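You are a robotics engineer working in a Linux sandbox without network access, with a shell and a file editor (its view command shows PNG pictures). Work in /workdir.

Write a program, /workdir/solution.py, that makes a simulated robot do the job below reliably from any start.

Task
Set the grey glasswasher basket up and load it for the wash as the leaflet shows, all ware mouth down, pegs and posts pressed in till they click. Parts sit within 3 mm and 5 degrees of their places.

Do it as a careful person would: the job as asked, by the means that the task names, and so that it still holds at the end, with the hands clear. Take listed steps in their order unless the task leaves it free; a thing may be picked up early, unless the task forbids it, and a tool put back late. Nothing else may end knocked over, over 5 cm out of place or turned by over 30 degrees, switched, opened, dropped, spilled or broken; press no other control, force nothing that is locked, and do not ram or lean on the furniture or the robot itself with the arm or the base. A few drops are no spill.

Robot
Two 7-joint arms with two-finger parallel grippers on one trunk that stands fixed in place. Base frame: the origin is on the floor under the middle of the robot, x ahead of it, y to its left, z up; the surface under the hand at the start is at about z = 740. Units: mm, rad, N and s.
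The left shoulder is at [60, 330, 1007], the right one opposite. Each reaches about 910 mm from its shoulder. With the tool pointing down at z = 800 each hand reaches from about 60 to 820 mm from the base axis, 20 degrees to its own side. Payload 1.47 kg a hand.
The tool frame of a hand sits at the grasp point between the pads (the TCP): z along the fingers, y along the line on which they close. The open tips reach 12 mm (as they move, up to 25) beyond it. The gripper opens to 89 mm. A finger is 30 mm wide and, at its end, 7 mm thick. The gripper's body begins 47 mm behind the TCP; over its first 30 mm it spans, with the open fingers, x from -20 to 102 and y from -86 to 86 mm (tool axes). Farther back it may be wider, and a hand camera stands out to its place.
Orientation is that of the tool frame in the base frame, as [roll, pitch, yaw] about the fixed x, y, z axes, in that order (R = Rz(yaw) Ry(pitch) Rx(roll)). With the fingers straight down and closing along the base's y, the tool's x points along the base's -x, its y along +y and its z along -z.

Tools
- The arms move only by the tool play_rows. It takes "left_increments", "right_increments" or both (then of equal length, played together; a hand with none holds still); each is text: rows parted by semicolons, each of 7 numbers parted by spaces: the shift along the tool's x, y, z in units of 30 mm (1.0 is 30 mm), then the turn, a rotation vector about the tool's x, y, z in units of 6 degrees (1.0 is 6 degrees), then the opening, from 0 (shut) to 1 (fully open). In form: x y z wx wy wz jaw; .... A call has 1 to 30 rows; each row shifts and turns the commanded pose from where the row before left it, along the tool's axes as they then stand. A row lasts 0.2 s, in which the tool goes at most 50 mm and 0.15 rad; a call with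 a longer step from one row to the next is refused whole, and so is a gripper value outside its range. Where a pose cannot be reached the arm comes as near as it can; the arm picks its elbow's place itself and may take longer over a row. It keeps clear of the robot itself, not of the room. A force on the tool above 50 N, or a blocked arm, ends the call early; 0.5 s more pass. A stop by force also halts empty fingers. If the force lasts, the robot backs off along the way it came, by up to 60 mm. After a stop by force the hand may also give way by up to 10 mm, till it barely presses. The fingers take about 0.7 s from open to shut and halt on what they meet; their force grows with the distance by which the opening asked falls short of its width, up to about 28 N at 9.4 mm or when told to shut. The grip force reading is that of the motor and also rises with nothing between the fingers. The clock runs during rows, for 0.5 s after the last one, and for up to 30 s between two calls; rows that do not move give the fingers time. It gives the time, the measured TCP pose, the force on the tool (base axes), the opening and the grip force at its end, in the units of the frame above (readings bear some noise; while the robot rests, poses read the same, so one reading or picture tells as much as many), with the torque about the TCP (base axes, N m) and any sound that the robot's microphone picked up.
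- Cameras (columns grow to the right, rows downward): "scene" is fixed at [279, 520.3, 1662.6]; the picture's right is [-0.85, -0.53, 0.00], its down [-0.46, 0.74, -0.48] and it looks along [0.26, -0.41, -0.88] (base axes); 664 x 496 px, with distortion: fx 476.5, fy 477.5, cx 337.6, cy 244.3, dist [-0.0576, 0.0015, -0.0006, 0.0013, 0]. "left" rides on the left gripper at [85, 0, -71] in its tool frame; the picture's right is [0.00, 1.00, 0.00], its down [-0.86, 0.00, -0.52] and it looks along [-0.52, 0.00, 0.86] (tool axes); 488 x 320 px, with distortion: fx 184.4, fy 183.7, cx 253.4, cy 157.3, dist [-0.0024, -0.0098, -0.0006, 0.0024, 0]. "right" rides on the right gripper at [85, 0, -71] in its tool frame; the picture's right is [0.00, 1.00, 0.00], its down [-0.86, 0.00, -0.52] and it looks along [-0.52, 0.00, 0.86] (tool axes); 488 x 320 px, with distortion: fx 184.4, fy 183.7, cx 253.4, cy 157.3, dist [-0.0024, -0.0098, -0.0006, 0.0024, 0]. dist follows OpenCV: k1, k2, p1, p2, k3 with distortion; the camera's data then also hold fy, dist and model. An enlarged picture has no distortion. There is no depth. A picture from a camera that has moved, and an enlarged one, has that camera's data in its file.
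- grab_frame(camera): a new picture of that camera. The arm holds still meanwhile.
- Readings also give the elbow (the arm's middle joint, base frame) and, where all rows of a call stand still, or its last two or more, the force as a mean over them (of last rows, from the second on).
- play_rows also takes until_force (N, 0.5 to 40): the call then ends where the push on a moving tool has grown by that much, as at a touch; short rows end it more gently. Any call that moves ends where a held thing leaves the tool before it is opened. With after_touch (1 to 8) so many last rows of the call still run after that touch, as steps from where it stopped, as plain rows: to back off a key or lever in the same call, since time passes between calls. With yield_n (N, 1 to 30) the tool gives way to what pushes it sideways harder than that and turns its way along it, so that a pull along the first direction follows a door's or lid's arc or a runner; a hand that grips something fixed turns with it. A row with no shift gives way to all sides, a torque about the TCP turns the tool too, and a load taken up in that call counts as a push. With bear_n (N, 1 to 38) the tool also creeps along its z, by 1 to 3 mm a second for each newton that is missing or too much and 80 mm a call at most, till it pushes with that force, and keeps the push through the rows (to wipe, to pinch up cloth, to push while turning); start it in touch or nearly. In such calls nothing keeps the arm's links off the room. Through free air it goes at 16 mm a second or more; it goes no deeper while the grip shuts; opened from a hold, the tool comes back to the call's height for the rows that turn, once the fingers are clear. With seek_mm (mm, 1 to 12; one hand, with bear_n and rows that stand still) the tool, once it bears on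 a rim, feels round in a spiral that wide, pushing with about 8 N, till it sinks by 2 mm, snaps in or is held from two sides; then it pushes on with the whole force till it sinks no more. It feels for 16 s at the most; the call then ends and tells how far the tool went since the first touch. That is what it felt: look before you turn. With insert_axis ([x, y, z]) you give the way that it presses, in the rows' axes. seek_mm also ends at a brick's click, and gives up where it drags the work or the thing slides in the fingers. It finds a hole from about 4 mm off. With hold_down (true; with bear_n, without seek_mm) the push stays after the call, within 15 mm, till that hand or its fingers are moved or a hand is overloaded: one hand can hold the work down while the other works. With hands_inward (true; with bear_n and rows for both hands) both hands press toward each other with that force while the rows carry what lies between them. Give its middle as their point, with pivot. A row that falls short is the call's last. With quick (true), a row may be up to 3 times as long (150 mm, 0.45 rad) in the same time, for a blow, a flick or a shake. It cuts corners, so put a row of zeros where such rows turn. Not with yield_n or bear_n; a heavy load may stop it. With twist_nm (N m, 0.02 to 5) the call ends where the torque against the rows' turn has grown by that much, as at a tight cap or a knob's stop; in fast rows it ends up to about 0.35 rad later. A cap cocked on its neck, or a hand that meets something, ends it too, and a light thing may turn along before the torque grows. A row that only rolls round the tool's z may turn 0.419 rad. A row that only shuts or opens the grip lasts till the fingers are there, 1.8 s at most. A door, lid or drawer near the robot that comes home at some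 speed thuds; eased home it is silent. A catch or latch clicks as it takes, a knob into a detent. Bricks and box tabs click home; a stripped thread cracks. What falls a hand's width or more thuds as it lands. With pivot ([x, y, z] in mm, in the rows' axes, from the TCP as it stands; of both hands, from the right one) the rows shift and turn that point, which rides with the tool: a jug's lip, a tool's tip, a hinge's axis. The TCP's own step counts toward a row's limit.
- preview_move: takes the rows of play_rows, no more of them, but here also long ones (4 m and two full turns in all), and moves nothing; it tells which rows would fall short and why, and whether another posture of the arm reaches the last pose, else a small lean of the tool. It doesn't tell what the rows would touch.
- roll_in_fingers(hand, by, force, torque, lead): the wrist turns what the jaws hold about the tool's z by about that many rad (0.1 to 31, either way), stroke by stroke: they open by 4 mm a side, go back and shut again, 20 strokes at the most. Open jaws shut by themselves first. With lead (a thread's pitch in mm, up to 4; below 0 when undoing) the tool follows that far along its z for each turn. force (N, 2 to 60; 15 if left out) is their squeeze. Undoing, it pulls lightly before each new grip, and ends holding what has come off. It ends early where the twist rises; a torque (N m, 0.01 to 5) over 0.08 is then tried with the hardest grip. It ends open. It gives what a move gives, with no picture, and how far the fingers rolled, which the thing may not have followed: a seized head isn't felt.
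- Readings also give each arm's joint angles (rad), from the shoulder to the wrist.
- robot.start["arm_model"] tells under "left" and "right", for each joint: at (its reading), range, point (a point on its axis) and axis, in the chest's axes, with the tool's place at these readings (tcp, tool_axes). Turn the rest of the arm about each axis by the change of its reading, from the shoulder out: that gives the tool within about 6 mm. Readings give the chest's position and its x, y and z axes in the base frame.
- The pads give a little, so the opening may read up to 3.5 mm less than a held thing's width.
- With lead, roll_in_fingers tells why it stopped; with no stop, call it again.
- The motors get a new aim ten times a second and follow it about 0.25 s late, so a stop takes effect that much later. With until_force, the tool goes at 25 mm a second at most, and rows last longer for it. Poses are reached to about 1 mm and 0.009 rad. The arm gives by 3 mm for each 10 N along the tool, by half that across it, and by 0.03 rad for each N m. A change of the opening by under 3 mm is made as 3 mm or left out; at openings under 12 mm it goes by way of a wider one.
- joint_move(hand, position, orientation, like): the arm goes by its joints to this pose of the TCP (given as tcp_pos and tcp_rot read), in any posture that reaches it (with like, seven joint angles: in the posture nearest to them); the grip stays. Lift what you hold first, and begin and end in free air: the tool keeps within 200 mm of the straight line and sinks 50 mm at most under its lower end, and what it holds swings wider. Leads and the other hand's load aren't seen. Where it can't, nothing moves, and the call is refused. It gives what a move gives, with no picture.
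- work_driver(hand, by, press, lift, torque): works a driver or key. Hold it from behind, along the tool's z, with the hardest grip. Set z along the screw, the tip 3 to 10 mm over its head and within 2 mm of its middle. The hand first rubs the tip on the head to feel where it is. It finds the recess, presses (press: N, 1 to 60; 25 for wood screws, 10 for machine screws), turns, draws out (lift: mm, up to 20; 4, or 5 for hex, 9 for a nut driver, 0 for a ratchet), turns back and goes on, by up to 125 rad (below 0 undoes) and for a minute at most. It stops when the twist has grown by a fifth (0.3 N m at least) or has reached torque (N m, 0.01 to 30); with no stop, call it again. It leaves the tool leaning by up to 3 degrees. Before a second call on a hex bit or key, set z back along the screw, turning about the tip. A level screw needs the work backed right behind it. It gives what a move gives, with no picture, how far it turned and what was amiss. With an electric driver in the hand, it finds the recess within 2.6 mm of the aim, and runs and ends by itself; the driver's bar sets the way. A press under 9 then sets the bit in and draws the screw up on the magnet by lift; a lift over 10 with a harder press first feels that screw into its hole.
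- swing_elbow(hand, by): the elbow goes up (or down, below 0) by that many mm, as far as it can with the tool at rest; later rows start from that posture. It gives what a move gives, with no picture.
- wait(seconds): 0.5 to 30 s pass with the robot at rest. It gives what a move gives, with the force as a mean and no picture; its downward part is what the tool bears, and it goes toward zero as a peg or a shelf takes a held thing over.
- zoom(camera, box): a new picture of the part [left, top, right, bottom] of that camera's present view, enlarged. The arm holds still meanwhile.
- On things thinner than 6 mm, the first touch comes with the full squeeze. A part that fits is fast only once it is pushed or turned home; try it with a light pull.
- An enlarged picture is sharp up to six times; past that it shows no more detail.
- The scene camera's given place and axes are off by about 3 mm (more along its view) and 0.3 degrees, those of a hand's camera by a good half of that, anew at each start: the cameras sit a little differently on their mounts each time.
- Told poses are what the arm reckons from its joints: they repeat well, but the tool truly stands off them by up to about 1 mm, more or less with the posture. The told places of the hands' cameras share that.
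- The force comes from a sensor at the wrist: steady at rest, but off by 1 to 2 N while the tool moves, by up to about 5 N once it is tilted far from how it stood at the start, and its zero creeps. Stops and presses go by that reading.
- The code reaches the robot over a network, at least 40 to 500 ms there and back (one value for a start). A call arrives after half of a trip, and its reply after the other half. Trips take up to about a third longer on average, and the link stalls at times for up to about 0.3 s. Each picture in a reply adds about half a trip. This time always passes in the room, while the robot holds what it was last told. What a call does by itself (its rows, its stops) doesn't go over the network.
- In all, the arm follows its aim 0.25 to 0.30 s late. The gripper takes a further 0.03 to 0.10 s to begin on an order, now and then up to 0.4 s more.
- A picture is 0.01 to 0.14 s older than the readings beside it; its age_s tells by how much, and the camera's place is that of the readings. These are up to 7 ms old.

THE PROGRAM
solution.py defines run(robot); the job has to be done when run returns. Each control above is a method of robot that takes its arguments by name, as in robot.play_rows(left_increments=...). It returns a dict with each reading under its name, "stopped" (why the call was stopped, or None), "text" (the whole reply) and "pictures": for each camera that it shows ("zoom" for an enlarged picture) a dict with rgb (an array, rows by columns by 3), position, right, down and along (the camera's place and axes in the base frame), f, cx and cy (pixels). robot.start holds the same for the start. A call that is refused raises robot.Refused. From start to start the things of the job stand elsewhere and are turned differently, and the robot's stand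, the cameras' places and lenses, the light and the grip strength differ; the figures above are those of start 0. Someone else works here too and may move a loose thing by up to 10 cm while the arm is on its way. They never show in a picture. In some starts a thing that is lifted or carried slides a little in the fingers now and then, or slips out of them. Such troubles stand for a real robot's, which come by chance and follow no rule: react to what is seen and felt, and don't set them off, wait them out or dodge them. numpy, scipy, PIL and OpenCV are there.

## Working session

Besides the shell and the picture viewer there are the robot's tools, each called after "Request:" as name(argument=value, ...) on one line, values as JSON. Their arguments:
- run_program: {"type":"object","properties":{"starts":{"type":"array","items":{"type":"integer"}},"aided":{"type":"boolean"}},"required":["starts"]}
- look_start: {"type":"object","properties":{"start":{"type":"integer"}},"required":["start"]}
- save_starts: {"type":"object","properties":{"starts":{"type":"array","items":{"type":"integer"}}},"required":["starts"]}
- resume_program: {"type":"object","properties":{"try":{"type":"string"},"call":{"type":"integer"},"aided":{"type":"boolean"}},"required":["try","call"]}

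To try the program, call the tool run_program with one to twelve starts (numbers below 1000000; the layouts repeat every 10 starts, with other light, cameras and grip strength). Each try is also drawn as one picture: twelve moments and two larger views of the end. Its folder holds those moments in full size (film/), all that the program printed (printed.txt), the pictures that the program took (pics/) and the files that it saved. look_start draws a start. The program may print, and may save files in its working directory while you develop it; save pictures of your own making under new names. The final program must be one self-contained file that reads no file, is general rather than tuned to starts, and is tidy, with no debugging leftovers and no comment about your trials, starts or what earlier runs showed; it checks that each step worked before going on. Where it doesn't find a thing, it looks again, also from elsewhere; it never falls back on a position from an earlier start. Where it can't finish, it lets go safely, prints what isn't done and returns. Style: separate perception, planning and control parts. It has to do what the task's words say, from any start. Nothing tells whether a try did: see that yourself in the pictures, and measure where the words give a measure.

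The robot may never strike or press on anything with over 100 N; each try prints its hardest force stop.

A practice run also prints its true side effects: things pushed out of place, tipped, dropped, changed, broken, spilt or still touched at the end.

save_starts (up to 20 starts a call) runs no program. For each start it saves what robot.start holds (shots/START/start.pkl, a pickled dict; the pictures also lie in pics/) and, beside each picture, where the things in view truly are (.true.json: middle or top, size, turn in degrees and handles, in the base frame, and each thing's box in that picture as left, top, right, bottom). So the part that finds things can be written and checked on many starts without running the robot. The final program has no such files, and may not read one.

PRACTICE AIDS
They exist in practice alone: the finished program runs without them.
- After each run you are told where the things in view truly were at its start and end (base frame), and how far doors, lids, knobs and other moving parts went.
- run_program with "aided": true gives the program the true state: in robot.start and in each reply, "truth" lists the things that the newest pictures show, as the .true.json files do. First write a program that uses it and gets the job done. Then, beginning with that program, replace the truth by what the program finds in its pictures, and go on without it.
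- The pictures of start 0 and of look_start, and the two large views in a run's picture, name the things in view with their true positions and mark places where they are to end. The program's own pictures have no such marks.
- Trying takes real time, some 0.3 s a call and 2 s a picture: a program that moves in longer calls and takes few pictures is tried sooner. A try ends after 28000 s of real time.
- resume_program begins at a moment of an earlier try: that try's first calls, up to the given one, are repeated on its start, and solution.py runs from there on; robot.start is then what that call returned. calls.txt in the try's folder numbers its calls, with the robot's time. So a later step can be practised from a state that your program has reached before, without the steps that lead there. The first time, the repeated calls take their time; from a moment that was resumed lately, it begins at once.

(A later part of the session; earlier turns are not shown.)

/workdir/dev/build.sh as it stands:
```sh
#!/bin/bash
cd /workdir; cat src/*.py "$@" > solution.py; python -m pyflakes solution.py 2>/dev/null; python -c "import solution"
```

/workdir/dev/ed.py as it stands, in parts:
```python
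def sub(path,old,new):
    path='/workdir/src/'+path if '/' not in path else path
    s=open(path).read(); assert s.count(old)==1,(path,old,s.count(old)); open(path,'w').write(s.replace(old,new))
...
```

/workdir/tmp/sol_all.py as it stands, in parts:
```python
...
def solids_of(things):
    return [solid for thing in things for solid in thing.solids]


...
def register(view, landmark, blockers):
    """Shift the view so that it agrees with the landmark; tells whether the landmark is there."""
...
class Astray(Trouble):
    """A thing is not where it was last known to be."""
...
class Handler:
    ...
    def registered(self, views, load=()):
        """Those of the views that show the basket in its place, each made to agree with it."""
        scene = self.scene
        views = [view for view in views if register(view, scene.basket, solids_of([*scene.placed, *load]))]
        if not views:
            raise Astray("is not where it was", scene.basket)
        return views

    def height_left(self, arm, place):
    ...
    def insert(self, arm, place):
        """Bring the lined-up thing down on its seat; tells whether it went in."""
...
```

```bash
cd /workdir && cat src/60_control.py src/70_job.py
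```

```text
# =============================================================================
# Control: the arms
# =============================================================================

EMPTY_GRIP = 0.4
LONGEST_LEAD = 34.0     # an arm whose aim is farther ahead of it counts as blocked


class Trouble(Exception):
    """A step did not work out; the job looks again and retries."""


class Blocked(Trouble):
    """An arm could not go where it was sent."""


class Astray(Trouble):
    """A thing is not where it was last known to be."""

    def __init__(self, message, thing):
        super().__init__(f"the {thing.kind.name} {message}")
        self.thing = thing


class Slipped(Astray):
    """A thing has left the fingers."""


def told_pose(readings, side):
    return make_pose(readings[f"{side}_tcp_pos"], Rotation.from_euler("xyz", readings[f"{side}_tcp_rot"]).as_matrix())


class Arm:
    """One arm with its gripper and camera."""

    def __init__(self, rig, side):
        self.rig, self.side = rig, side
        self.chain = Chain(rig.robot.start, side)
        self.rest = make_pose(REST * (1, np.sign(self.chain.shoulder[1]), 1), pointing_down(0))
        self.aim = self.pose            # the commanded pose, which rows add to
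        self.jaw = FULL_OPENING         # the commanded opening
        self.held = None                # what it holds, in the tool frame; with no score if that is unsure
        self.gains = white_balance([rig.robot.start["pictures"][side]])
        self.mount_errors = []

    def reading(self, name):
        return np.array(self.rig.readings[f"{self.side}_{name}"], float)

    @property
    def pose(self):
        return told_pose(self.rig.readings, self.side)

    @property
    def joints(self):
        return self.reading("joint angles")

    @property
    def parked(self):
        return pose_gap(self.pose, self.rest)[0] < 8

    @property
    def opening(self):
        return float(self.reading("gripper_width"))

    @property
    def mount_error(self):
        return np.median(self.mount_errors, 0) if self.mount_errors else np.zeros(3)

    @property
    def load(self):
        """The held thing where it is now."""
        return self.held.at(self.pose)

    @property
    def grasp(self):
        return Grasp(inverse(self.held.pose), self.opening + 1.5, 0.0, rough=not self.held.score)

    @property
    def solids(self):
        return self.chain.link_solids(self.joints) + hand_solids(self.pose, self.opening)

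    def solids_at(self, tool):
        """Links and hand as they would stand at a tool pose near the present one."""
        joints, _ = self.chain.approach(self.joints, tool, 6)
        return self.chain.link_solids(joints) + hand_solids(tool, self.opening)

    def rows(self, poses):
        """The rows from the commanded pose through the poses, as the argument of a call."""
        rows = []
        for last, pose in zip([self.aim] + poses, poses):
            step = inverse(last) @ pose
            numbers = [*step[:3, 3] / 30, *rotvec_of(step[:3, :3]) / (6 * DEG), self.jaw / FULL_OPENING]
            rows.append(" ".join(f"{number:.5f}" for number in numbers))
        return {f"{self.side}_increments": ";".join(rows)}

    def would_meet_itself(self, poses):
        """Whether the robot, by its own reckoning, would be in its own way."""
        sampled = poses[::-int(np.ceil(len(poses) / 30))][::-1]
        return "would meet" in self.rig.call("preview_move", **self.rows(sampled))["text"]

    def play(self, poses, **options):
        """Run through the poses, one to a row; tells whether the way was gone to its end."""
        for first in range(0, len(poses), 30):
            batch = poses[first:first + 30]
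            stopped = self.rig.call("play_rows", **self.rows(batch), **options)["stopped"]
            self.aim = batch[-1]
            if stopped:
                self.aim = self.pose
            self.check_grip(stopped or "")
            if stopped:
                return False
        return True

    def check_grip(self, stopped=""):
        if self.held and (self.opening < EMPTY_GRIP or "left the tool" in stopped):
            load, self.held = self.load, None
            raise Slipped("has slipped from the fingers", load)

    def follow(self, poses):
        """Go through poses in free air."""
        finished = self.play(poses)
        distance, angle = pose_gap(self.pose, poses[-1])
        if distance > 2 or angle > 0.02:
            self.aim = self.pose
        if not finished or distance > 8 or angle > 0.06:
            raise Blocked(f"the {self.side} hand did not get there")

    def move(self, goal, step=15.0):
        self.follow(blend(self.aim, goal, 0.08, step, eased=True))

    def settle(self, goal):
        """Go to a pose, and take up what the arm stops short by."""
        self.move(goal)
        for _ in range(2):
            pose = self.pose
            distance, angle = pose_gap(pose, goal)
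            if distance < 0.6 and angle < 0.006:
                return
            self.play([make_pose(self.aim[:3, 3] + 0.7 * (goal - pose)[:3, 3],
                                 turn(0.7 * rotvec_of(goal[:3, :3] @ pose[:3, :3].T)) @ self.aim[:3, :3])])

    def feel(self, way, force, step=2.0):
        """Creep along a way till the push has grown by so much, twice at one spot; tells how far the tool got."""
        start, origin, gone = self.aim, self.pose[:3, 3], -np.inf
        for _ in range(4):
            finished = self.play(blend(self.aim, shifted(start, way), 1, step), until_force=force)
            before, gone = gone, float((self.pose[:3, 3] - origin) @ unit(way))
            if not finished:
                self.aim = shifted(start, (self.pose - start)[:3, 3] @ unit(way) * unit(way))
            if finished or gone < before + 2 or gone > np.linalg.norm(way) - 2:
                break
        return gone

    def press(self, depth, most):
        """Push straight down, harder step by step, till something clicks or has sunk by the depth.

        The aim leads the tool by what the arm gives, so the push has no sideways
        part that would drag the basket. Returns how far the tool sank.
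        """
        clicks, zero, top = self.rig.clicks, self.reading("force"), self.pose[2, 3]
        start, full = self.aim, 0
        for _ in range(12):
            force = self.reading("force") - zero
            full += force[2] > most - 2.5
            if self.rig.clicks > clicks or top - self.pose[2, 3] > depth or full >= 2:
                break
            shift, spin = self.chain.give(self.joints, force - Z * min(force[2] + 12, most + 1))
            share = np.clip((LONGEST_LEAD - pose_gap(self.aim, self.pose)[0]) / np.linalg.norm(shift), 0, 1)
            full += share < 0.1
            goal = make_pose(self.aim[:3, 3] + share * shift, turn(share * spin) @ self.aim[:3, :3])
            if not self.play(blend(self.aim, goal, 1, 3) + [goal]):
                break
        sunk = top - self.pose[2, 3]
        self.play(blend(self.aim, shifted(start, -Z * (sunk - 0.5)), 1, 8))
        return sunk

    def set_jaw(self, opening):
        opening = float(np.clip(opening, 0, FULL_OPENING))
        if abs(opening - self.jaw) > 0.5:
            self.jaw = opening
            self.play([self.aim])

    def change_posture(self, goal):
        """Go by the joints to a pose in free air, into the elbow-up posture."""
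        self.rig.call("joint_move", hand=self.side, position=goal[:3, 3].tolist(),
                      orientation=Rotation.from_matrix(goal[:3, :3]).as_euler("xyz").tolist(),
                      like=self.chain.posture(goal).tolist())
        self.aim = self.pose

    def look(self, points=None, margin=10.0):
        """A view from the hand's camera: enlarged on the points, or else whole."""
        if points is None:
            picture = self.rig.call("grab_frame", camera=self.side)["pictures"][self.side]
        else:
            picture = self.rig.call("zoom", camera=self.side, box=self.frame_on(points, margin))["pictures"]["zoom"]
        blockers = hand_solids(self.pose, self.opening)[:-1] + self.rig.other(self).solids
        return View(picture, self.gains, self.mount_error, blockers)

    def frame_on(self, points, margin):
        """The box in the hand camera's picture that holds the points."""
        start = self.rig.robot.start
        view = View(start["pictures"][self.side], mount_error=self.mount_error)
        points = carry(told_pose(start, self.side) @ inverse(self.pose), np.atleast_2d(points))
        pixels, pad = view.project(points), (margin / view.pixel_size(points))[:, None]
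        low, high = np.clip((pixels - pad).min(0), 0, view.size), np.clip((pixels + pad).max(0), 0, view.size)
        size = view.size * np.clip(((high - low) / view.size).max(), 1 / 6, 0.98)
        corner = np.clip((low + high - size) / 2, 0, view.size - size)
        return [round(float(value), 1) for value in (*corner, *(corner + size))]

    def calibrate(self):
        """Measure the camera's place once more against the open fingers."""
        if len(self.mount_errors) < 5 and self.opening > FULL_OPENING - 0.5:
            error = measure_mount(self.look(carry(self.pose, lattice((-16, 16), (-55, 55), (-10, 12))), 4), self.pose)
            if error is not None:
                self.mount_errors.append(self.mount_error + error)


class Rig:
    """The robot: its two arms and its newest readings."""

    def __init__(self, robot):
        self.robot = robot
        self.readings = dict(robot.start)
        self.clicks = 0
        self.left, self.right = Arm(self, "left"), Arm(self, "right")
        self.arms = (self.right, self.left)

    def call(self, control, **arguments):
        try:
            reply = getattr(self.robot, control)(**arguments)
        except self.robot.Refused as refusal:
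            for arm in self.arms:
                arm.aim = arm.pose
            raise Blocked(f"{control} was refused: {refusal}") from refusal
        self.readings.update(reply)
        heard = reply["text"].partition("heard:")[2]
        self.clicks += "snap" in heard or "click" in heard
        return reply

    def other(self, arm):
        return self.right if arm is self.left else self.left


# =============================================================================
# The job
# =============================================================================

class Job:
    """Fills the leaflet's places one by one, and sets right what goes wrong on the way."""

    def __init__(self, robot):
        self.rig, self.scene = Rig(robot), Scene()
        self.scout = Scout(self.rig, self.scene)
        self.handler = Handler(self.rig, self.scene, self.scout)

    @property
    def carrier(self):
        return next((arm for arm in self.rig.arms if arm.held), None)

    def persist(self, what, step, done=None, tries=24):
        """Repeat a step till it is done, or else till it goes through; tells whether that came about."""
        trouble = None
        for _ in range(tries):
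            try:
                if trouble:
                    self.recover(trouble)
                trouble = None
                if done and done():
                    return True
                step()
                if not done:
                    return True
            except Trouble as raised:
                print(f"{what}: {raised}")
                trouble = raised
        return bool(done and done())

    def recover(self, trouble):
        self.part_arms(all_the_way=isinstance(trouble, Blocked))
        if isinstance(trouble, Astray) and trouble.thing.kind is BASKET:
            if not self.scout.check_basket():
                self.scout.find_basket()
        elif isinstance(trouble, Astray):
            place = self.scene.place_under(trouble.thing) if isinstance(trouble, Slipped) else None
            if place:
                place.thing = Thing(place.kind, place.pose)
            else:
                self.scout.look_round(trouble.thing)

    def part_arms(self, all_the_way=True):
        """Get the arms to their rests, whichever is free to go first; or else only one of them."""
        arms = sorted(self.rig.arms, key=lambda arm: (bool(arm.held), -arm.pose[2, 3]))
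        for attempt, arm in enumerate(arms * 3):
            if not all_the_way and any(arm.parked for arm in arms):
                return
            try:
                self.scout.park(arm)
            except Blocked:
                if attempt:
                    away = unit((arm.pose - self.rig.other(arm).pose)[:3, 3] * (1, 1, 0))
                    arm.feel(40 * away + 40 * Z, 8, 5)

    def get_ready(self):
        for arm in self.rig.arms:
            arm.change_posture(arm.rest)
        self.scout.find_basket()
        self.scout.survey(WARE)
        self.scout.survey(DIVIDERS + PEGS + [POST])

    def advance(self, place):
        """Take the next step that brings a thing to this place."""
        arm = self.carrier
        if arm is None:
            return self.handler.mend(place) if place.thing else self.fetch(place)
        if arm.held.kind is place.kind and not place.thing and not arm.grasp.rough:
            _, tool = plan_place(arm.chain, self.scene, place, arm.grasp)
            if tool is not None:
                return self.handler.seat(arm, place, tool)
            plan = plan_handover(arm.chain, self.rig.other(arm).chain, self.scene, place, arm.grasp)
            if plan is not None:
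                return self.handler.hand_over(arm, *plan)
        return self.handler.lay_down(arm)

    def fetch(self, place):
        """Pick up a thing for the place, or else a neighbour that bars the way to it."""
        scene = self.scene
        thing, views = self.scout.locate(place.kind)
        _, grasp, arm = self.handler.best_pick(scene, thing, place)
        if grasp is not None:
            return self.handler.pick(thing, views, grasp, arm)
        scene.misses.append(thing.middle)
        for other in sorted(scene.loose, key=lambda other: np.linalg.norm(other.middle - thing.middle))[1:3]:
            if other.kind.stem and self.handler.best_pick(scene.variant([other]), thing, place)[1] is not None:
                return self.shift(other)
        raise Trouble(f"the {thing.kind.name} lies where it can't be taken")

    def shift(self, hint):
        """Move a peg or post to a free spot."""
        place = self.scene.next_place(hint.kind)
        thing = None
        if place and not self.carrier:
            thing, views = self.scout.inspect(hint)
        if thing:
            _, grasp, arm = self.handler.best_pick(self.scene, thing, place)
            if grasp is None:
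                raise Trouble(f"the {thing.kind.name} lies where it can't be taken")
            self.handler.pick(thing, views, grasp, arm)
        if self.carrier:
            self.handler.lay_down(self.carrier)

    def hemmed_in_posts(self):
        """The posts that would be hard to reach once the ware and the other posts stand in the basket."""
        scene, finished = self.scene, self.scene.variant(finished=True)
        return [thing for thing in scene.loose
                if thing.kind is POST and thing.score > 0.55 and clearance(thing.middle, [scene.inside]) < 130
                and self.handler.best_pick(finished, thing, finished.places[-1])[0] > DETOUR_COST]

    def review(self):
        """Measure all the ware once more, since later steps may have shifted it."""
        views = self.handler.registered(self.scout.basket_views())
        for place in self.scene.places:
            if place.kind in WARE:
                self.handler.measure(place, views)

    def work(self):
        """Go through the places in their order; tells whether all of them got done."""
        first_ware = next(place for place in self.scene.places if place.kind in WARE)
        for place in self.scene.places:
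            if place is first_ware and not place.thing:
                for post in self.hemmed_in_posts():
                    self.persist("making room", lambda: self.shift(post), tries=3)
            if not self.persist(place.name, lambda: self.advance(place), lambda: place.done):
                return False
        return True

    def finish(self):
        self.persist("letting go", lambda: self.handler.lay_down(self.carrier), lambda: not self.carrier, 5)
        self.persist("parking", self.part_arms, lambda: all(arm.parked for arm in self.rig.arms), 3)
        for place in self.scene.places:
            if not place.done:
                print(f"not done: the {place.name}")

    def run(self):
        if self.persist("looking over the table", self.get_ready, tries=3) and self.work():
            self.persist("last look", self.review, tries=3)
            self.work()
        self.finish()


def run(robot):
    Job(robot).run()
```

```bash
cd /workdir && cat src/30_perception.py
```

```text
# =============================================================================
# Perception
# =============================================================================

HUES = {"red": (357, 13), "orange": (24, 13), "yellow": (45, 11), "green": (135, 45), "blue": (222, 25)}


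def white_balance(pictures):
    """Channel gains that make the mostly grey room grey."""
    pixels = np.vstack([picture["rgb"][::3, ::3].reshape(-1, 3) for picture in pictures]).astype(float)
    pixels = pixels[(pixels.min(1) > 35) & (pixels.max(1) < 225)]
    if not len(pixels):
        return np.ones(3)
    return 1 / np.median(pixels / pixels.mean(1, keepdims=True), axis=0)


class View:
    """A picture, the camera that took it, and the parts of the robot that were in its way."""

    def __init__(self, picture, gains=np.ones(3), mount_error=np.zeros(3), blockers=()):
        self.rgb = (picture["rgb"] * gains).astype(np.float32)
        self.axes = unit([picture[key] for key in ("right", "down", "along")])
        self.eye = np.asarray(picture["position"], float) + mount_error @ self.axes
        self.focal = np.array([picture["f"], picture.get("fy", picture["f"])])
        self.centre = np.array([picture["cx"], picture["cy"]])
        self.lens = picture.get("dist")
        self.size = np.array(self.rgb.shape[1::-1])
        self.blockers = list(blockers)
        self._images = {}

    def depth(self, points):
        return (points - self.eye) @ self.axes[2]

    def pixel_size(self, points):
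        """Millimetres to a pixel at these points."""
        return np.maximum(self.depth(points), 1.0) / self.focal[0]

    def project(self, points):
        local = (points - self.eye) @ self.axes.T
        flat = np.clip(local[..., :2] / np.maximum(local[..., 2:], 1.0), -2, 2)
        if self.lens is not None:
            k1, k2, p1, p2, k3 = self.lens
            x, y = flat[..., 0], flat[..., 1]
            r2 = np.minimum(x * x + y * y, 3.0)
            gain = 1 + r2 * (k1 + r2 * (k2 + r2 * k3))
            flat = np.stack([x * gain + 2 * p1 * x * y + p2 * (r2 + 2 * x * x),
                             y * gain + p1 * (r2 + 2 * y * y) + 2 * p2 * x * y], -1)
        return flat * self.focal + self.centre

    def sees(self, points, blockers=(), margin=0.0):
        """Which points lie in the picture and are not hidden by the robot or the given solids."""
        pixels = self.project(points)
        inside = (pixels > 2) & (pixels < self.size - 3)
        seen = (self.depth(points) > 20) & inside[..., 0] & inside[..., 1]
        if seen.any():
            points = points[seen]
            screens = near_line(self.blockers + list(blockers), self.eye, *bounding_ball(points))
            if screens:
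                seen[seen] = ~np.any([solid.hides(self.eye, points, margin) for solid in screens], 0)
        return seen

    @staticmethod
    def sample(image, pixels):
        return ndimage.map_coordinates(image, [pixels[..., 1], pixels[..., 0]], order=1, mode="nearest")

    def _cached(self, key, make):
        if key not in self._images:
            self._images[key] = make()
        return self._images[key]

    @cached_property
    def smooth(self):
        return cv2.GaussianBlur(self.rgb, (0, 0), 0.8)

    @cached_property
    def channels(self):
        return cv2.split(self.smooth)

    @cached_property
    def light(self):
        return np.log(self.smooth.mean(2) + 12)

    def likeness(self, colour):
        """An image that is high on things of this colour."""
        def make():
            if colour in ("light", "dark"):
                return self.light if colour == "light" else -self.light
            hue = cv2.cvtColor(self.smooth, cv2.COLOR_RGB2HSV)[..., 0]
            middle, width = HUES[colour]
            off = np.abs((hue - middle + 180) % 360 - 180) / width
            return self.saturation * np.clip((1.25 - off) * 2, 0, 1)
        return self._cached(("likeness", colour), make)

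    @cached_property
    def saturation(self):
        top = self.smooth.max(2)
        return (top - self.smooth.min(2)) / (top + 10)

    def blobs(self, colour, width):
        """An image that is high on patches of this colour that are about so many pixels wide."""
        narrow, wide = (int(np.clip(share * width, 3, 400)) | 1 for share in (0.45, 2.4))

        def make():
            image = self.likeness(colour)
            if colour == "dark":
                image = np.maximum(image, np.percentile(image, 30)) - np.maximum(self.saturation - 0.3, 0) * 2
            image = cv2.morphologyEx(image.astype(np.float32), cv2.MORPH_OPEN, np.ones((narrow, narrow), np.uint8))
            return cv2.morphologyEx(image, cv2.MORPH_TOPHAT, np.ones((wide, wide), np.uint8))
        return self._cached(("blobs", colour, wide), make)

    def mask(self, colour, pixel_size):
        """The pixels of this colour; dark means darker than what lies round a post."""
        def make():
            if colour != "dark":
                return self.likeness(colour) > 0.3
            span = int(np.clip(50 / pixel_size, 5, 400)) | 1
            grey = np.minimum(self.light, np.percentile(self.light, 70))
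            around = cv2.morphologyEx(grey, cv2.MORPH_CLOSE, np.ones((span, span), np.uint8))
            dark = (around - self.light > 0.3) & (self.saturation < 0.45)
            glints, count = ndimage.label(~dark)
            widths = ndimage.maximum(ndimage.distance_transform_edt(~dark), glints, np.arange(count + 1))
            return dark | (2 * widths * pixel_size < 9)[glints]
        return self._cached(("mask", colour), make)

    def inset(self, colour, points):
        """How many millimetres inside the coloured area each point appears; negative outside."""
        sizes = self.pixel_size(points)

        def make():
            mask = self.mask(colour, float(np.median(sizes))).astype(np.uint8)
            mask = cv2.morphologyEx(mask, cv2.MORPH_CLOSE, np.ones((3, 3), np.uint8))
            return (cv2.distanceTransform(mask, cv2.DIST_L2, 5) - cv2.distanceTransform(1 - mask, cv2.DIST_L2, 5)
                    - (mask - np.float32(0.5)))
        return self.sample(self._cached(("inset", colour), make), self.project(points)) * sizes

    def from_above(self, image, xs, ys, z):
        """The image laid flat on a level plane, and where the plane is in sight."""
        points = lattice(xs, ys, [z]).reshape(len(xs), len(ys), 3)
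        return self.sample(image, self.project(points)), self.sees(points)


# --- Fitting a shape to the edges in pictures --------------------------------

def outline(view, thing):
    """Points on the thing's visible edges, with their outward normals in the picture."""
    if thing.kind.marks is not None:
        points = carry(thing.pose, thing.kind.marks[0])
        outward = thing.kind.marks[1] @ thing.pose[:3, :3].T
        pixels = view.project(points)
        along = view.project(points + 0.1 * np.cross(thing.axis, outward)) - pixels
        normals = unit(along[:, ::-1] * (1, -1))
        return points, normals * np.sign(((view.project(points + 0.1 * outward) - pixels) * normals).sum(1))[:, None]
    hulls = []
    for piece in thing.kind.pieces:
        corners = carry(thing.pose, piece)
        pixels = view.project(corners)
        order = cv2.convexHull(pixels.astype(np.float32), returnPoints=False)[:, 0]
        hulls.append((corners[order], pixels[order]))
    all_points, all_normals = [], []
    for corners, pixels in hulls:
        ways = np.roll(corners, -1, 0) - corners
        sides = np.roll(pixels, -1, 0) - pixels
        lengths = np.linalg.norm(sides, axis=1) * view.pixel_size(corners)
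        spacing = np.clip(lengths.sum() / 150, 1.0, 2.0)
        ends = np.cumsum(lengths)
        places = np.arange(spacing / 2, ends[-1], spacing)
        side = np.searchsorted(ends, places)
        points = corners[side] + ways[side] * (1 - (ends[side] - places) / lengths[side])[:, None]
        normals = unit(sides[side, ::-1] * (1, -1))
        normals *= np.sign(((pixels[side] - pixels.mean(0)) * normals).sum(1))[:, None]
        probes = view.project(points) + normals * (0.7 / view.pixel_size(points))[:, None]
        keep = np.ones(len(points), bool)
        for _, other in hulls:
            if other is not pixels:
                keep &= ~inside_hull(other, probes)
        all_points.append(points[keep])
        all_normals.append(normals[keep])
    return np.vstack(all_points), np.vstack(all_normals)


def inside_hull(hull, pixels):
    sides = np.roll(hull, -1, 0) - hull
    ways = pixels[:, None] - hull
    turns = sides[:, 0] * ways[..., 1] - sides[:, 1] * ways[..., 0]
    return (turns >= 0).all(1) | (turns <= 0).all(1)


def find_edges(view, thing, reach, blockers):
    """Look across the outline for the true edges.

    Returns the outline points in sight, their normals, how far outside of each
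    the edge lies (mm), and how clear it is (0 to 1).
    """
    points, normals = outline(view, thing)
    seen = view.sees(points, blockers, 0.3)
    points, normals = points[seen], normals[seen]
    if not len(points):
        return points, normals, np.zeros(0), np.zeros(0)
    sizes = view.pixel_size(points)
    span = max(reach / np.median(sizes), 2.0)
    stride = max(0.5, span / 24)
    lag = max(1, round(1.0 / stride))
    steps = np.arange(-np.ceil(span / stride) - lag, np.ceil(span / stride) + lag + 1) * stride
    pixels = view.project(points)[:, None] + normals[:, None] * steps[:, None]

    def drop(image):
        profile = view.sample(image, pixels)
        return profile[:, :-2 * lag] - profile[:, 2 * lag:]

    colour = thing.kind.colour
    slope = drop(view.likeness(colour))
    if colour in HUES:
        slope = slope + 0.4 * np.abs(drop(view.light)) * (slope > 0.01)
    else:
        slope = np.maximum(slope, -0.4 * slope)
    steps = steps[lag:-lag]
    each = np.arange(len(points))
    best = (slope * (1 - 0.4 * (steps / steps[-1]) ** 2)).argmax(1)
    clear = np.clip((slope[each, best] - 0.02) / 0.06, 0, 1) * (best > 0) * (best < len(steps) - 1)
    # Blur leaves an edge in place only in the plain colour values, so these give its exact place.
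    change = np.stack([drop(channel) for channel in view.channels], -1)
    change = (change * unit(change[each, best])[:, None]).sum(-1)
    best = (change * (np.abs(steps - steps[best, None]) <= max(1.6, stride))).argmax(1)
    weights = np.maximum(change - 0.6 * change[each, best, None], 0)
    weights *= np.abs(steps - steps[best, None]) <= max(1.6, stride)
    return points, normals, (weights * steps).sum(1) / np.maximum(weights.sum(1), 1e-9) * sizes, clear


GLIMPSED = 0.4      # the share of its outline that shows a thing to be where it is expected
SURE = 0.65         # the share that has to be found for a thing to count as seen
PLAIN = 0.8         # the same for a peg, which has look-alikes
CLEARLY = 0.1       # the gain in that share that tells one fit from another
LOOSE = (20, 20, 20, 0.5, 0.5, 0.5)
LEVEL = (20, 20, 20, 1e-4, 1e-4, 0.5)
UPRIGHT = (20, 20, 2, 1e-4, 1e-4, 0.5)


def fit(thing, views, freedom=LOOSE, frame=np.eye(3), reaches=(4, 3, 2, 1.2, 0.8), blockers=()):
    """Move a thing till its outline lies on the edges in all views.

    `freedom` tells how far it may be off in shift and turn along the axes of
    `frame`. The score of the result is the share of its outline found.
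    """
    pivot, pose = thing.middle, thing.pose
    stiffness, gone = np.diag(1 / np.square(freedom)), np.zeros(6)
    for reach in reaches:
        rows, targets, weights, scales = [], [], [], []
        for view in views:
            points, normals, offsets, clear = find_edges(view, Thing(thing.kind, pose), reach, blockers)
            if not len(points):
                continue
            pixels, sizes = view.project(points), view.pixel_size(points)
            slopes = np.column_stack([((view.project(points + 0.1 * axis) - pixels) * normals).sum(1)
                                      for axis in np.eye(3)]) * (10 * sizes[:, None])
            rows.append(np.hstack([slopes @ frame, np.cross(points - pivot, slopes) @ frame]))
            targets.append(offsets)
            weights.append(clear * min(1.0, 120 / len(points)) / (0.6 + 4 * sizes ** 2))
            scales.append(np.maximum(reach / 3, 0.7 * sizes))
        if not rows:
            return Thing(thing.kind, pose, 0.0)
        rows, targets, weights, scales = map(np.concatenate, (rows, targets, weights, scales))
        step = np.zeros(6)
        for widen in (3, 1.5, 1, 1):
            robust = weights / (1 + ((rows @ step - targets) / (widen * scales)) ** 2) ** 2
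            step = np.linalg.solve(rows.T * robust @ rows + stiffness, rows.T * robust @ targets - stiffness @ gone)
        spin = turn(frame @ step[3:])
        pose = make_pose(pivot + frame @ step[:3] + spin @ (pose[:3, 3] - pivot), spin @ pose[:3, :3])
        pivot, gone = pivot + frame @ step[:3], gone + step
    result = Thing(thing.kind, pose)
    result.score = support(result, views, blockers)
    return result


def steady_fit(thing, views, tight, loose, frame=np.eye(3), reaches=(4, 3, 2, 1.2, 0.8), blockers=()):
    """Fit with the tight freedom, and with the loose one only where that is clearly better."""
    steady = fit(thing, views, tight, frame, reaches, blockers)
    if steady.score > 1 - CLEARLY:
        return steady
    free = fit(thing, views, loose, frame, reaches, blockers)
    return free if free.score > steady.score + CLEARLY else steady


def best_of(things):
    return max(things, key=lambda thing: thing.score, default=None)


def proven(thing):
    return thing.score > (PLAIN if thing.kind in PEGS else SURE)


def support(thing, views, blockers=()):
    """The share of the outline in sight that has a clear edge close by."""
    found, total = 0.0, 0
    for view in views:
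        points, _, offsets, clear = find_edges(view, thing, 2.5, blockers)
        found += (clear * (np.abs(offsets) < 0.8 + 0.6 * view.pixel_size(points))).sum()
        total += len(points)
    return found / max(total, 25)


SHIFT_ONLY = (10, 10, 10, 1e-5, 1e-5, 1e-5)


def measure_mount(view, tool):
    """How far the camera stands off its told place, in its own axes, judged by the open fingers."""
    told = OPEN_FINGERS.at(tool)
    view.blockers = []
    seen = fit(told, [view], SHIFT_ONLY, reaches=(4, 3, 2, 1.2, 0.8, 0.6))
    return view.axes @ (told.pose - seen.pose)[:3, 3] if seen.score > 0.75 else None


def register(view, landmark, blockers):
    """Shift the view so that it agrees with the landmark; tells whether the landmark is there."""
    seen = fit(landmark, [view], (2, 2, 0.7, 1e-5, 1e-5, 1e-5), view.axes.T, (3, 2, 1.2, 0.8), blockers)
    shift = (landmark.pose - seen.pose)[:3, 3]
    if seen.score < 0.55 or np.linalg.norm(shift) > 3.5:
        return False
    view.eye = view.eye + shift
    return True


def find_in_hand(guess, tool, views, blockers):
    """A held thing, which may have slid or swung between the pads; None if it can't be made out."""
    pads, frame = tool @ make_pose(Z * 12), tool[:3, :3]
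    best = Thing(guess.kind, guess.pose, 0.0)
    if not guess.kind.stem:
        best = fit(guess, views, (0.7, 0.7, 1, 0.002, 0.002, 0.003), frame, blockers=blockers)
    to_beat = best.score + CLEARLY
    for swing, aside, along in itertools.product((0, -0.2, 0.2, -0.45, 0.45), (0, -8, 8), (0, 8, -8, 16)):
        start = guess.at(pads @ make_pose((aside, 0, along), turn(Y * swing)) @ inverse(pads))
        seen = fit(start, views, (8, 1.5, 8, 0.05, 0.3, 0.05), frame, (5, 4, 3, 2, 1.2, 0.8), blockers)
        if seen.score > to_beat:
            best, to_beat = seen, seen.score
        if best.score > SURE:
            return best
    return best if best.score > 0.5 else None


# --- Finding things without a guess ------------------------------------------

def match_marks(kind, views, xs, ys, heights, yaws, step=2.0):
    """Search level planes for the light rims of the basket or the holder."""
    points, outward = kind.marks
    half = int(np.abs(points[:, :2]).max() * 1.5 / step) + 2
    xs, ys = (np.arange(low - half * step, high + half * step, step) for low, high in (xs, ys))
    best = (-np.inf, None)
    for z in heights:
        total, count = np.zeros((len(xs), len(ys)), np.float32), 1e-3
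        for view in views:
            flat, seen = view.from_above(view.light, xs, ys, z + points[:, 2].max())
            ridges = cv2.morphologyEx(flat, cv2.MORPH_TOPHAT, np.ones((5, 5), np.uint8))
            total, count = total + np.minimum(ridges, 0.4) * seen, count + seen
        ridges = (total / count).astype(np.float32)
        for yaw in yaws:
            template = np.zeros((2 * half + 1, 2 * half + 1), np.float32)
            for inset, weight in ((2.3, 1), (-2.5, -1)):
                cells = np.rint((points - inset * outward) @ turn(Z * yaw).T / step).astype(int) + half
                np.add.at(template, (cells[:, 0], cells[:, 1]), weight / len(points))
            response = cv2.matchTemplate(ridges, template, cv2.TM_CCORR)
            i, j = np.unravel_index(response.argmax(), response.shape)
            if response[i, j] > best[0]:
                best = (response[i, j], make_pose((xs[i + half], ys[j + half], z), turn(Z * yaw)))
    return Thing(kind, best[1])


def find_dividers(kind, views, xs, ys, top):
    """Dividers that stand with their upper edge at the given height, best first."""
    xs, ys = np.arange(*xs, 1.5), np.arange(*ys, 1.5)
    votes = np.ones((len(xs), len(ys)))
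    counts = np.zeros_like(votes)
    for view in views:
        flat, seen = view.from_above(view.likeness(kind.colour), xs, ys, top - 1)
        votes = np.where(seen, np.minimum(votes, flat), votes)
        counts += seen
    mask = cv2.dilate(((votes > 0.2) & (counts > 0)).astype(np.uint8), np.ones((5, 5), np.uint8))
    labels, count = ndimage.label(mask)
    length = 2 * kind.solids[0].half[0]
    found = []
    for label in range(1, count + 1):
        cells = np.argwhere(labels == label)
        points = np.column_stack([xs[cells[:, 0]], ys[cells[:, 1]]])
        middle, size, angle = cv2.minAreaRect(points.astype(np.float32))
        if not (0.7 * length < max(size) < 1.3 * length and min(size) < 45):
            continue
        axes = turn(Z * (angle + (90 if size[1] > size[0] else 0)) * DEG)
        guesses = [Thing(kind, make_pose(np.array([*middle, top]) + axes[:, 1] * aside, axes))
                   for aside in np.arange(-min(size) / 2, min(size) / 2 + 1, 4)]
        found.append(best_of(fit(guess, views, (20, 20, 1, 0.01, 0.005, 0.5), axes, (6, 4, 2, 1.2))
                             for guess in guesses))
    return sorted((thing for thing in found if thing.score > 0.45), key=lambda thing: -thing.score)


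def holder_under(dividers, views, table):
    """The holder, from the dividers that stand in it: the long ones in its first two pairs of clips."""
    guesses = []
    for divider in dividers:
        axes = turn(Z * (yaw_of(divider.pose) % np.pi - np.pi / 2))
        for x in (0, 50) if divider.kind is LONG_DIVIDER else (100, 150):
            guesses.append(make_pose((*divider.pose[:2, 3], table + HOLDER_HEIGHT) - x * axes[:, 0], axes))
    blockers = [solid for divider in dividers for solid in divider.solids]
    agreed = max(guesses, key=lambda pose: sum(pose_gap(pose, other)[0] < 12 for other in guesses))
    return fit(Thing(HOLDER, agreed), views, (3, 3, 0.1, 1e-4, 1e-4, 0.01), reaches=(3, 2, 1.5), blockers=blockers)


def spine(kind):
    """Heights and radii of a row of balls that fill a round thing."""
    length, stem_radius = kind.stem or (0, 0)
    heights = np.linspace(0, kind.height, 9)[1:-1]
    radii = np.minimum(kind.radius_at(heights), np.minimum(heights, kind.height - heights))
    if length:
        heights = np.r_[-length * 0.8, -length * 0.45, heights]
        radii = np.r_[length * 0.2, stem_radius, radii]
    return heights, radii


def core(thing):
    """The middles of those balls."""
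    return thing.pose[:3, 3] + spine(thing.kind)[0][:, None] * thing.axis


def spread_directions(tilts, spacing):
    """Unit vectors at the given angles from the vertical."""
    return np.vstack([circle(np.sin(tilt), max(1, int(2 * np.pi * np.sin(tilt) / spacing)), np.cos(tilt))
                      for tilt in np.multiply(tilts, DEG)])


LYING_OR_STANDING = spread_directions([0, 70, 90, 110, 180], 10 * DEG)
ANY_DIRECTION = spread_directions(range(0, 181, 15), 17 * DEG)


def misfit(kind, views, points, radii, blockers=()):
    """How far balls at these points stick out of the kind's colour, and how many views see them."""
    total, count = np.zeros(points.shape[:-1]), np.zeros(points.shape[:-1])
    for view in views:
        seen = view.sees(points, blockers)
        out = np.clip(radii - view.inset(kind.colour, points), 0, 1.2 * kind.radius) / kind.radius
        total, count = total + seen * out ** 2, count + seen
    return np.where(count > 0, total / np.maximum(count, 1), 0.15), count


def coloured_share(thing, views, blockers=()):
    """How much of the thing's length shows its colour; the stem, which look-alikes lack, counts most."""
    heights, points = spine(thing.kind)[0], core(thing)
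    weights = np.array([view.sees(points, blockers) for view in views]) * np.where(heights < 0, 2, 1)
    inside = np.array([view.inset(thing.kind.colour, points) > -0.5 * view.pixel_size(points) for view in views])
    return (weights * inside).sum() / max(weights.sum(), 1)


def refit_spigot(thing, views, blockers):
    """Fit a peg or post also from a little along its length and end for end, where a fit may stick."""
    kind, trials = thing.kind, []
    end_for_end = make_pose(Z * (kind.height - kind.stem[0]), turn(X * np.pi))
    for start in [make_pose(Z * slide) for slide in (0, -3.5, 3.5)] + [end_for_end]:
        trials.append(fit(Thing(kind, thing.pose @ start), views, blockers=blockers))
        trials[-1].score *= coloured_share(trials[-1], views, blockers)
    return best_of(trials)


def laid_flat(thing, views, floor, blockers):
    """A peg or post that all but lies on the floor, as lying on it if the views bear that out."""
    kind = thing.kind
    rise = floor + kind.radius - thing.middle[2]
    if abs(rise) > 6 or abs(thing.axis[2]) > 0.15:
        return thing
    axes = axes_along(thing.axis * (1, 1, 0), thing.pose[:3, 0])
    flat = Thing(kind, make_pose(thing.middle + Z * rise - axes[:, 2] * kind.height / 2, axes))
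    flat = fit(flat, views, (10, 10, 0.4, 0.003, 0.003, 0.3), reaches=(6, 4, 3, 2, 1.2, 0.8), blockers=blockers)
    flat.score *= coloured_share(flat, views, blockers)
    return flat if flat.score > thing.score - CLEARLY else thing


def blob_strength(views, colour, width, points, blockers=()):
    """How plainly the views agree on a patch of this colour and width at the points, and how many see them."""
    strengths = np.full((len(views), len(points)), np.inf)
    for strength, view in zip(strengths, views):
        seen = view.sees(points, blockers)
        if seen.any():
            image = view.blobs(colour, width / np.median(view.pixel_size(points[seen])))
            strength[seen] = view.sample(image, view.project(points[seen]))
    count = np.isfinite(strengths).sum(0)
    weakest = np.sort(strengths, 0)[:2]
    weakest = np.where(np.isfinite(weakest), weakest, 0).mean(0)
    return np.where(count > 0, weakest, 0), count


def find_round(kind, views, xs, ys, heights, directions, freedom=LOOSE, tries=8, blockers=(), taken=()):
    """Pegs, posts or ware with their middles in the given ranges and outside the taken solids, best first."""
    step = kind.radius / 4
    seeds = lattice(np.arange(*xs, step), np.arange(*ys, step), heights)
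    seeds = seeds[np.any([view.inset(kind.colour, seeds) > 0.3 * kind.radius for view in views], 0)]
    seeds = seeds[clearance(seeds, taken) > 0.3 * kind.radius]
    if not len(seeds):
        return []
    along, radii = spine(kind)
    strength = blob_strength(views, kind.colour, 2 * kind.radius, seeds, blockers)[0]
    strength *= np.clip(1 - 2 * misfit(kind, views, seeds, radii.max(), blockers)[0], 0, 1)
    seeds = seeds[np.argsort(-strength)[:(strength > 0.08).sum()]]
    slides = kind.height / 2 + np.linspace(-1, 1, 11) * (kind.height / 2 - 0.6 * kind.radius)
    reaches = np.array([4, 3, 2, 1.2, 0.8]) * (kind.radius / 10) ** 0.6
    found = []
    for _ in range(tries):
        if not len(seeds):
            break
        gaps = np.linalg.norm(seeds[:, :2] - seeds[0, :2], axis=1)
        nearby = seeds[gaps < 2.5 * step][:8]
        origins = (nearby[:, None, None] - slides[:, None, None] * directions).reshape(-1, 3)
        axes = np.tile(directions, (len(nearby) * len(slides), 1))
        middles = origins[:, 2] + axes[:, 2] * kind.height / 2
        keep = (middles > min(heights) - 2) & (middles < max(heights) + 2)
        origins, axes = origins[keep], axes[keep]
        costs = misfit(kind, views, origins[:, None] + along[:, None] * axes[:, None], radii, blockers)[0].mean(1)
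        trials = []
        while len(trials) < 4 and costs.min() < 0.2:
            k = costs.argmin()
            trials.append(fit(Thing(kind, make_pose(origins[k], axes_along(axes[k]))), views, freedom,
                              reaches=reaches, blockers=blockers))
            trials[-1].score *= coloured_share(trials[-1], views, blockers)
            costs[(axes @ axes[k] > 0.85) & (np.linalg.norm(origins - origins[k], axis=1) < kind.radius)] = np.inf
        best = best_of(trials)
        spent = gaps < kind.radius
        if best is not None and best.score > 0.4:
            spent |= clearance(seeds, best.solids) < 0.3 * kind.radius
            found.append(best)
        seeds = seeds[~spent]
    return without_overlaps(found)


def find_leaflet(views, xs, ys, table):
    """The leaflet as a leaning slab, from the bright edge along its foot."""
    xs, ys = np.arange(*xs, 3.0), np.arange(*ys, 3.0)
    total, count = 0, 0
    for view in views:
        flat, seen = view.from_above(view.light, xs, ys, table)
        seen = seen[:-4] & seen[4:]
        total, count = total + seen * (flat[4:] - flat[:-4] > 0.3), count + seen
    cells = np.argwhere(total > 0.6 * count)
    points = np.column_stack([xs[cells[:, 0]] + 6, ys[cells[:, 1]], np.full(len(cells), table)])
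    best = (200, None)
    for yaw in np.arange(-25, 25.1, 1.0) * DEG:
        local = points @ turn(Z * yaw)
        counts, edges = np.histogram(local[:, 0], np.arange(0, 1500, 3))
        counts = np.convolve(counts, np.ones(3), "same")
        if counts.max() > best[0]:
            ahead = edges[counts.argmax()] + 1.5
            aside = np.sort(local[np.abs(local[:, 0] - ahead) < 5, 1])
            dense = aside[:-40][aside[40:] - aside[:-40] < 60]
            if len(dense):
                best = (counts.max(), make_pose(turn(Z * yaw) @ (ahead, dense[0], table), turn(Z * yaw)))
    if best[1] is None:
        return []
    return [Solid.box((-3, 60), (-8, 600), (0, 310)).at(best[1] @ make_pose(axes=turn(Y * LEAFLET_LEAN)))]


def find_canisters(views, xs, ys, table):
    """The space taken by the canisters beside the work and by what stands behind them, from the blue cap."""
    spots = lattice(np.arange(*xs, 3.0), np.arange(*ys, 3.0), [table + CANISTER_HEIGHT])
    insets = np.array([np.where(view.sees(spots), view.inset("blue", spots), np.inf) for view in views]).min(0)
    insets[np.isinf(insets)] = 0
    if insets.max() < 9:
        return []
    cap = make_pose(spots[insets.argmax()] - Z * CANISTER_HEIGHT)
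    return [Solid.box((-42, 42), (-400, 48), (0, CANISTER_HEIGHT)).at(cap),
            Solid.box((115, 400), (-400, 0), (0, 300)).at(cap)]


def without_overlaps(things):
    """The best-scoring things that do not stand in each other."""
    kept = []
    for thing in sorted(things, key=lambda thing: -thing.score):
        if all(clearance(core(thing), other.solids).min() > 0.3 * thing.kind.radius for other in kept):
            kept.append(thing)
    return kept
```

```bash
cd /workdir && cat dev/ed.py && python - <<'E'
import sys; sys.path.insert(0,'dev')
from ed import *
sub(S,'''        """Those of the views that show the basket in its place, each made to agree with it."""
        scene = self.scene
        views = [view for view in views if register(view, scene.basket, solids_of([*scene.placed, *load]))]
        if not views:
            raise Astray("is not where it was", scene.basket)
        return views
''','''        """The views, made to agree with the basket as far as they show it; one at least has to."""
        scene = self.scene
        if not sum(register(view, scene.basket, solids_of([*scene.placed, *load])) for view in views):
            raise Astray("is not where it was", scene.basket)
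        return views
''')
E
dev/build.sh dev/dbg.py; ls dev runs; cat dev/inj.py 2>/dev/null; cat dev/x1.py; cat dev/show.sh
```

```text
def sub(path,old,new):
    path='/workdir/src/'+path if '/' not in path else path
    s=open(path).read(); assert s.count(old)==1,(path,old,s.count(old)); open(path,'w').write(s.replace(old,new))
def between(path,a,b,new):
    path='/workdir/src/'+path if '/' not in path else path
    s=open(path).read(); i=s.index(a); j=s.index(b,i+1) if b else len(s); open(path,'w').write(s[:i]+new+s[j:])
G,T,P,K,L,C,S,J='10_geometry.py 20_things.py 30_perception.py 40_kinematics.py 50_planning.py 60_control.py 65_skills.py 70_job.py'.split()
dev:
build.sh
ctx.py
dbg.py
e1.py
e2.py
e3.py
e4.py
e5.py
e6.py
e7.py
ed.py
exlib.py
fitdev.py
kin0.py
kinlib.py
lim.py
meas.py
off.py
posts.py
replay.py
show.sh
why.py
x1.py

runs:
002_start0
003_start4
004_start4
005_start0
006_start0
006_start1
006_start2
006_start3
006_start4
006_start5
006_start6
006_start7
006_start8
006_start9
007_start8
008_start4
009_start10
009_start11
009_start12
009_start15
009_start16
009_start17
009_start18
009_start19
009_start20
009_start21
009_start22
009_start25
010_start7
011_start7
012_start7
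013_start3
013_start4
013_start5
013_start9
014_start5
015_start5
016_start30
016_start31
016_start32
016_start33
016_start34
016_start35
016_start36
016_start37
016_start38
016_start39
017_start31
017_start32
018_start31
018_start32
019_start40
019_start41
019_start42
019_start43
019_start44
019_start45
019_start46
019_start47
019_start48
019_start49
020_start49
RESUME=('019_start49',39)
def AFTER(job):
    sc=job.scene; arm=job.rig.right; job.scout.park(job.rig.left)
    views=job.scout.close_views(carry(sc.holder.pose,np.array([[-143,-60,0],[-143,60,0],[-100,0,0]])),20,220)
    sc.holder=fit(sc.holder,views,(3,3,2,1e-4,1e-4,0.01),reaches=(3,2,1.2,0.8)); print('holder',_d(sc.holder),'table',sc.table)
    arm.set_jaw(0)
    yaw=yaw_of(sc.holder.pose)
    # blade parallel to the near edge
    for x,y in ((-165,95),(-152,95),(-148,95),(-144,95),(-138,95),(-132,95),(-126,95),(-110,95)):
        p=carry(sc.holder.pose,np.array([x,y,0.]))
        tool=make_pose(p+Z*(22+tip_reach(0)),pointing_down(yaw+np.pi/2))
        job.scout.travel(arm,tool); arm.settle(tool); arm.feel(-Z*34,3,1.5)
        print('real probe',x,y,'tip z %.1f'%(arm.pose[2,3]-tip_reach(0)),arm.reading('force'))
        arm.move(tool)
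    job.scout.travel(arm,shifted(tool,Z*80)); arm.set_jaw(FULL_OPENING)
    p=carry(sc.holder.pose,np.array([[-143,117,0.]]))
    job.scout.go_to_view(arm,p,150,from_direction(unit(turn(Z*yaw)@np.array([0.1,-1,-0.45])),8)); arm.look(p,25)
    job.scout.go_to_view(arm,p,150,from_direction(unit(turn(Z*yaw)@np.array([1,0,-0.3])),8)); arm.look(p,25)
#!/bin/bash
# show.sh run from-pattern lines
cut -c1-${W:-200} /workdir/runs/$1/log.txt | grep -v "register\|support\|measure_mount\|-> \[\]" | sed 's/stopped in row \([0-9]*\) (\([a-z]*\) hand): the force on the tool changed by as much as was asked.*/touch row \1/; s/  */ /g' | awk -v p="$2" 'f||$0~p{f=1;print}' | head -${3:-60}
```

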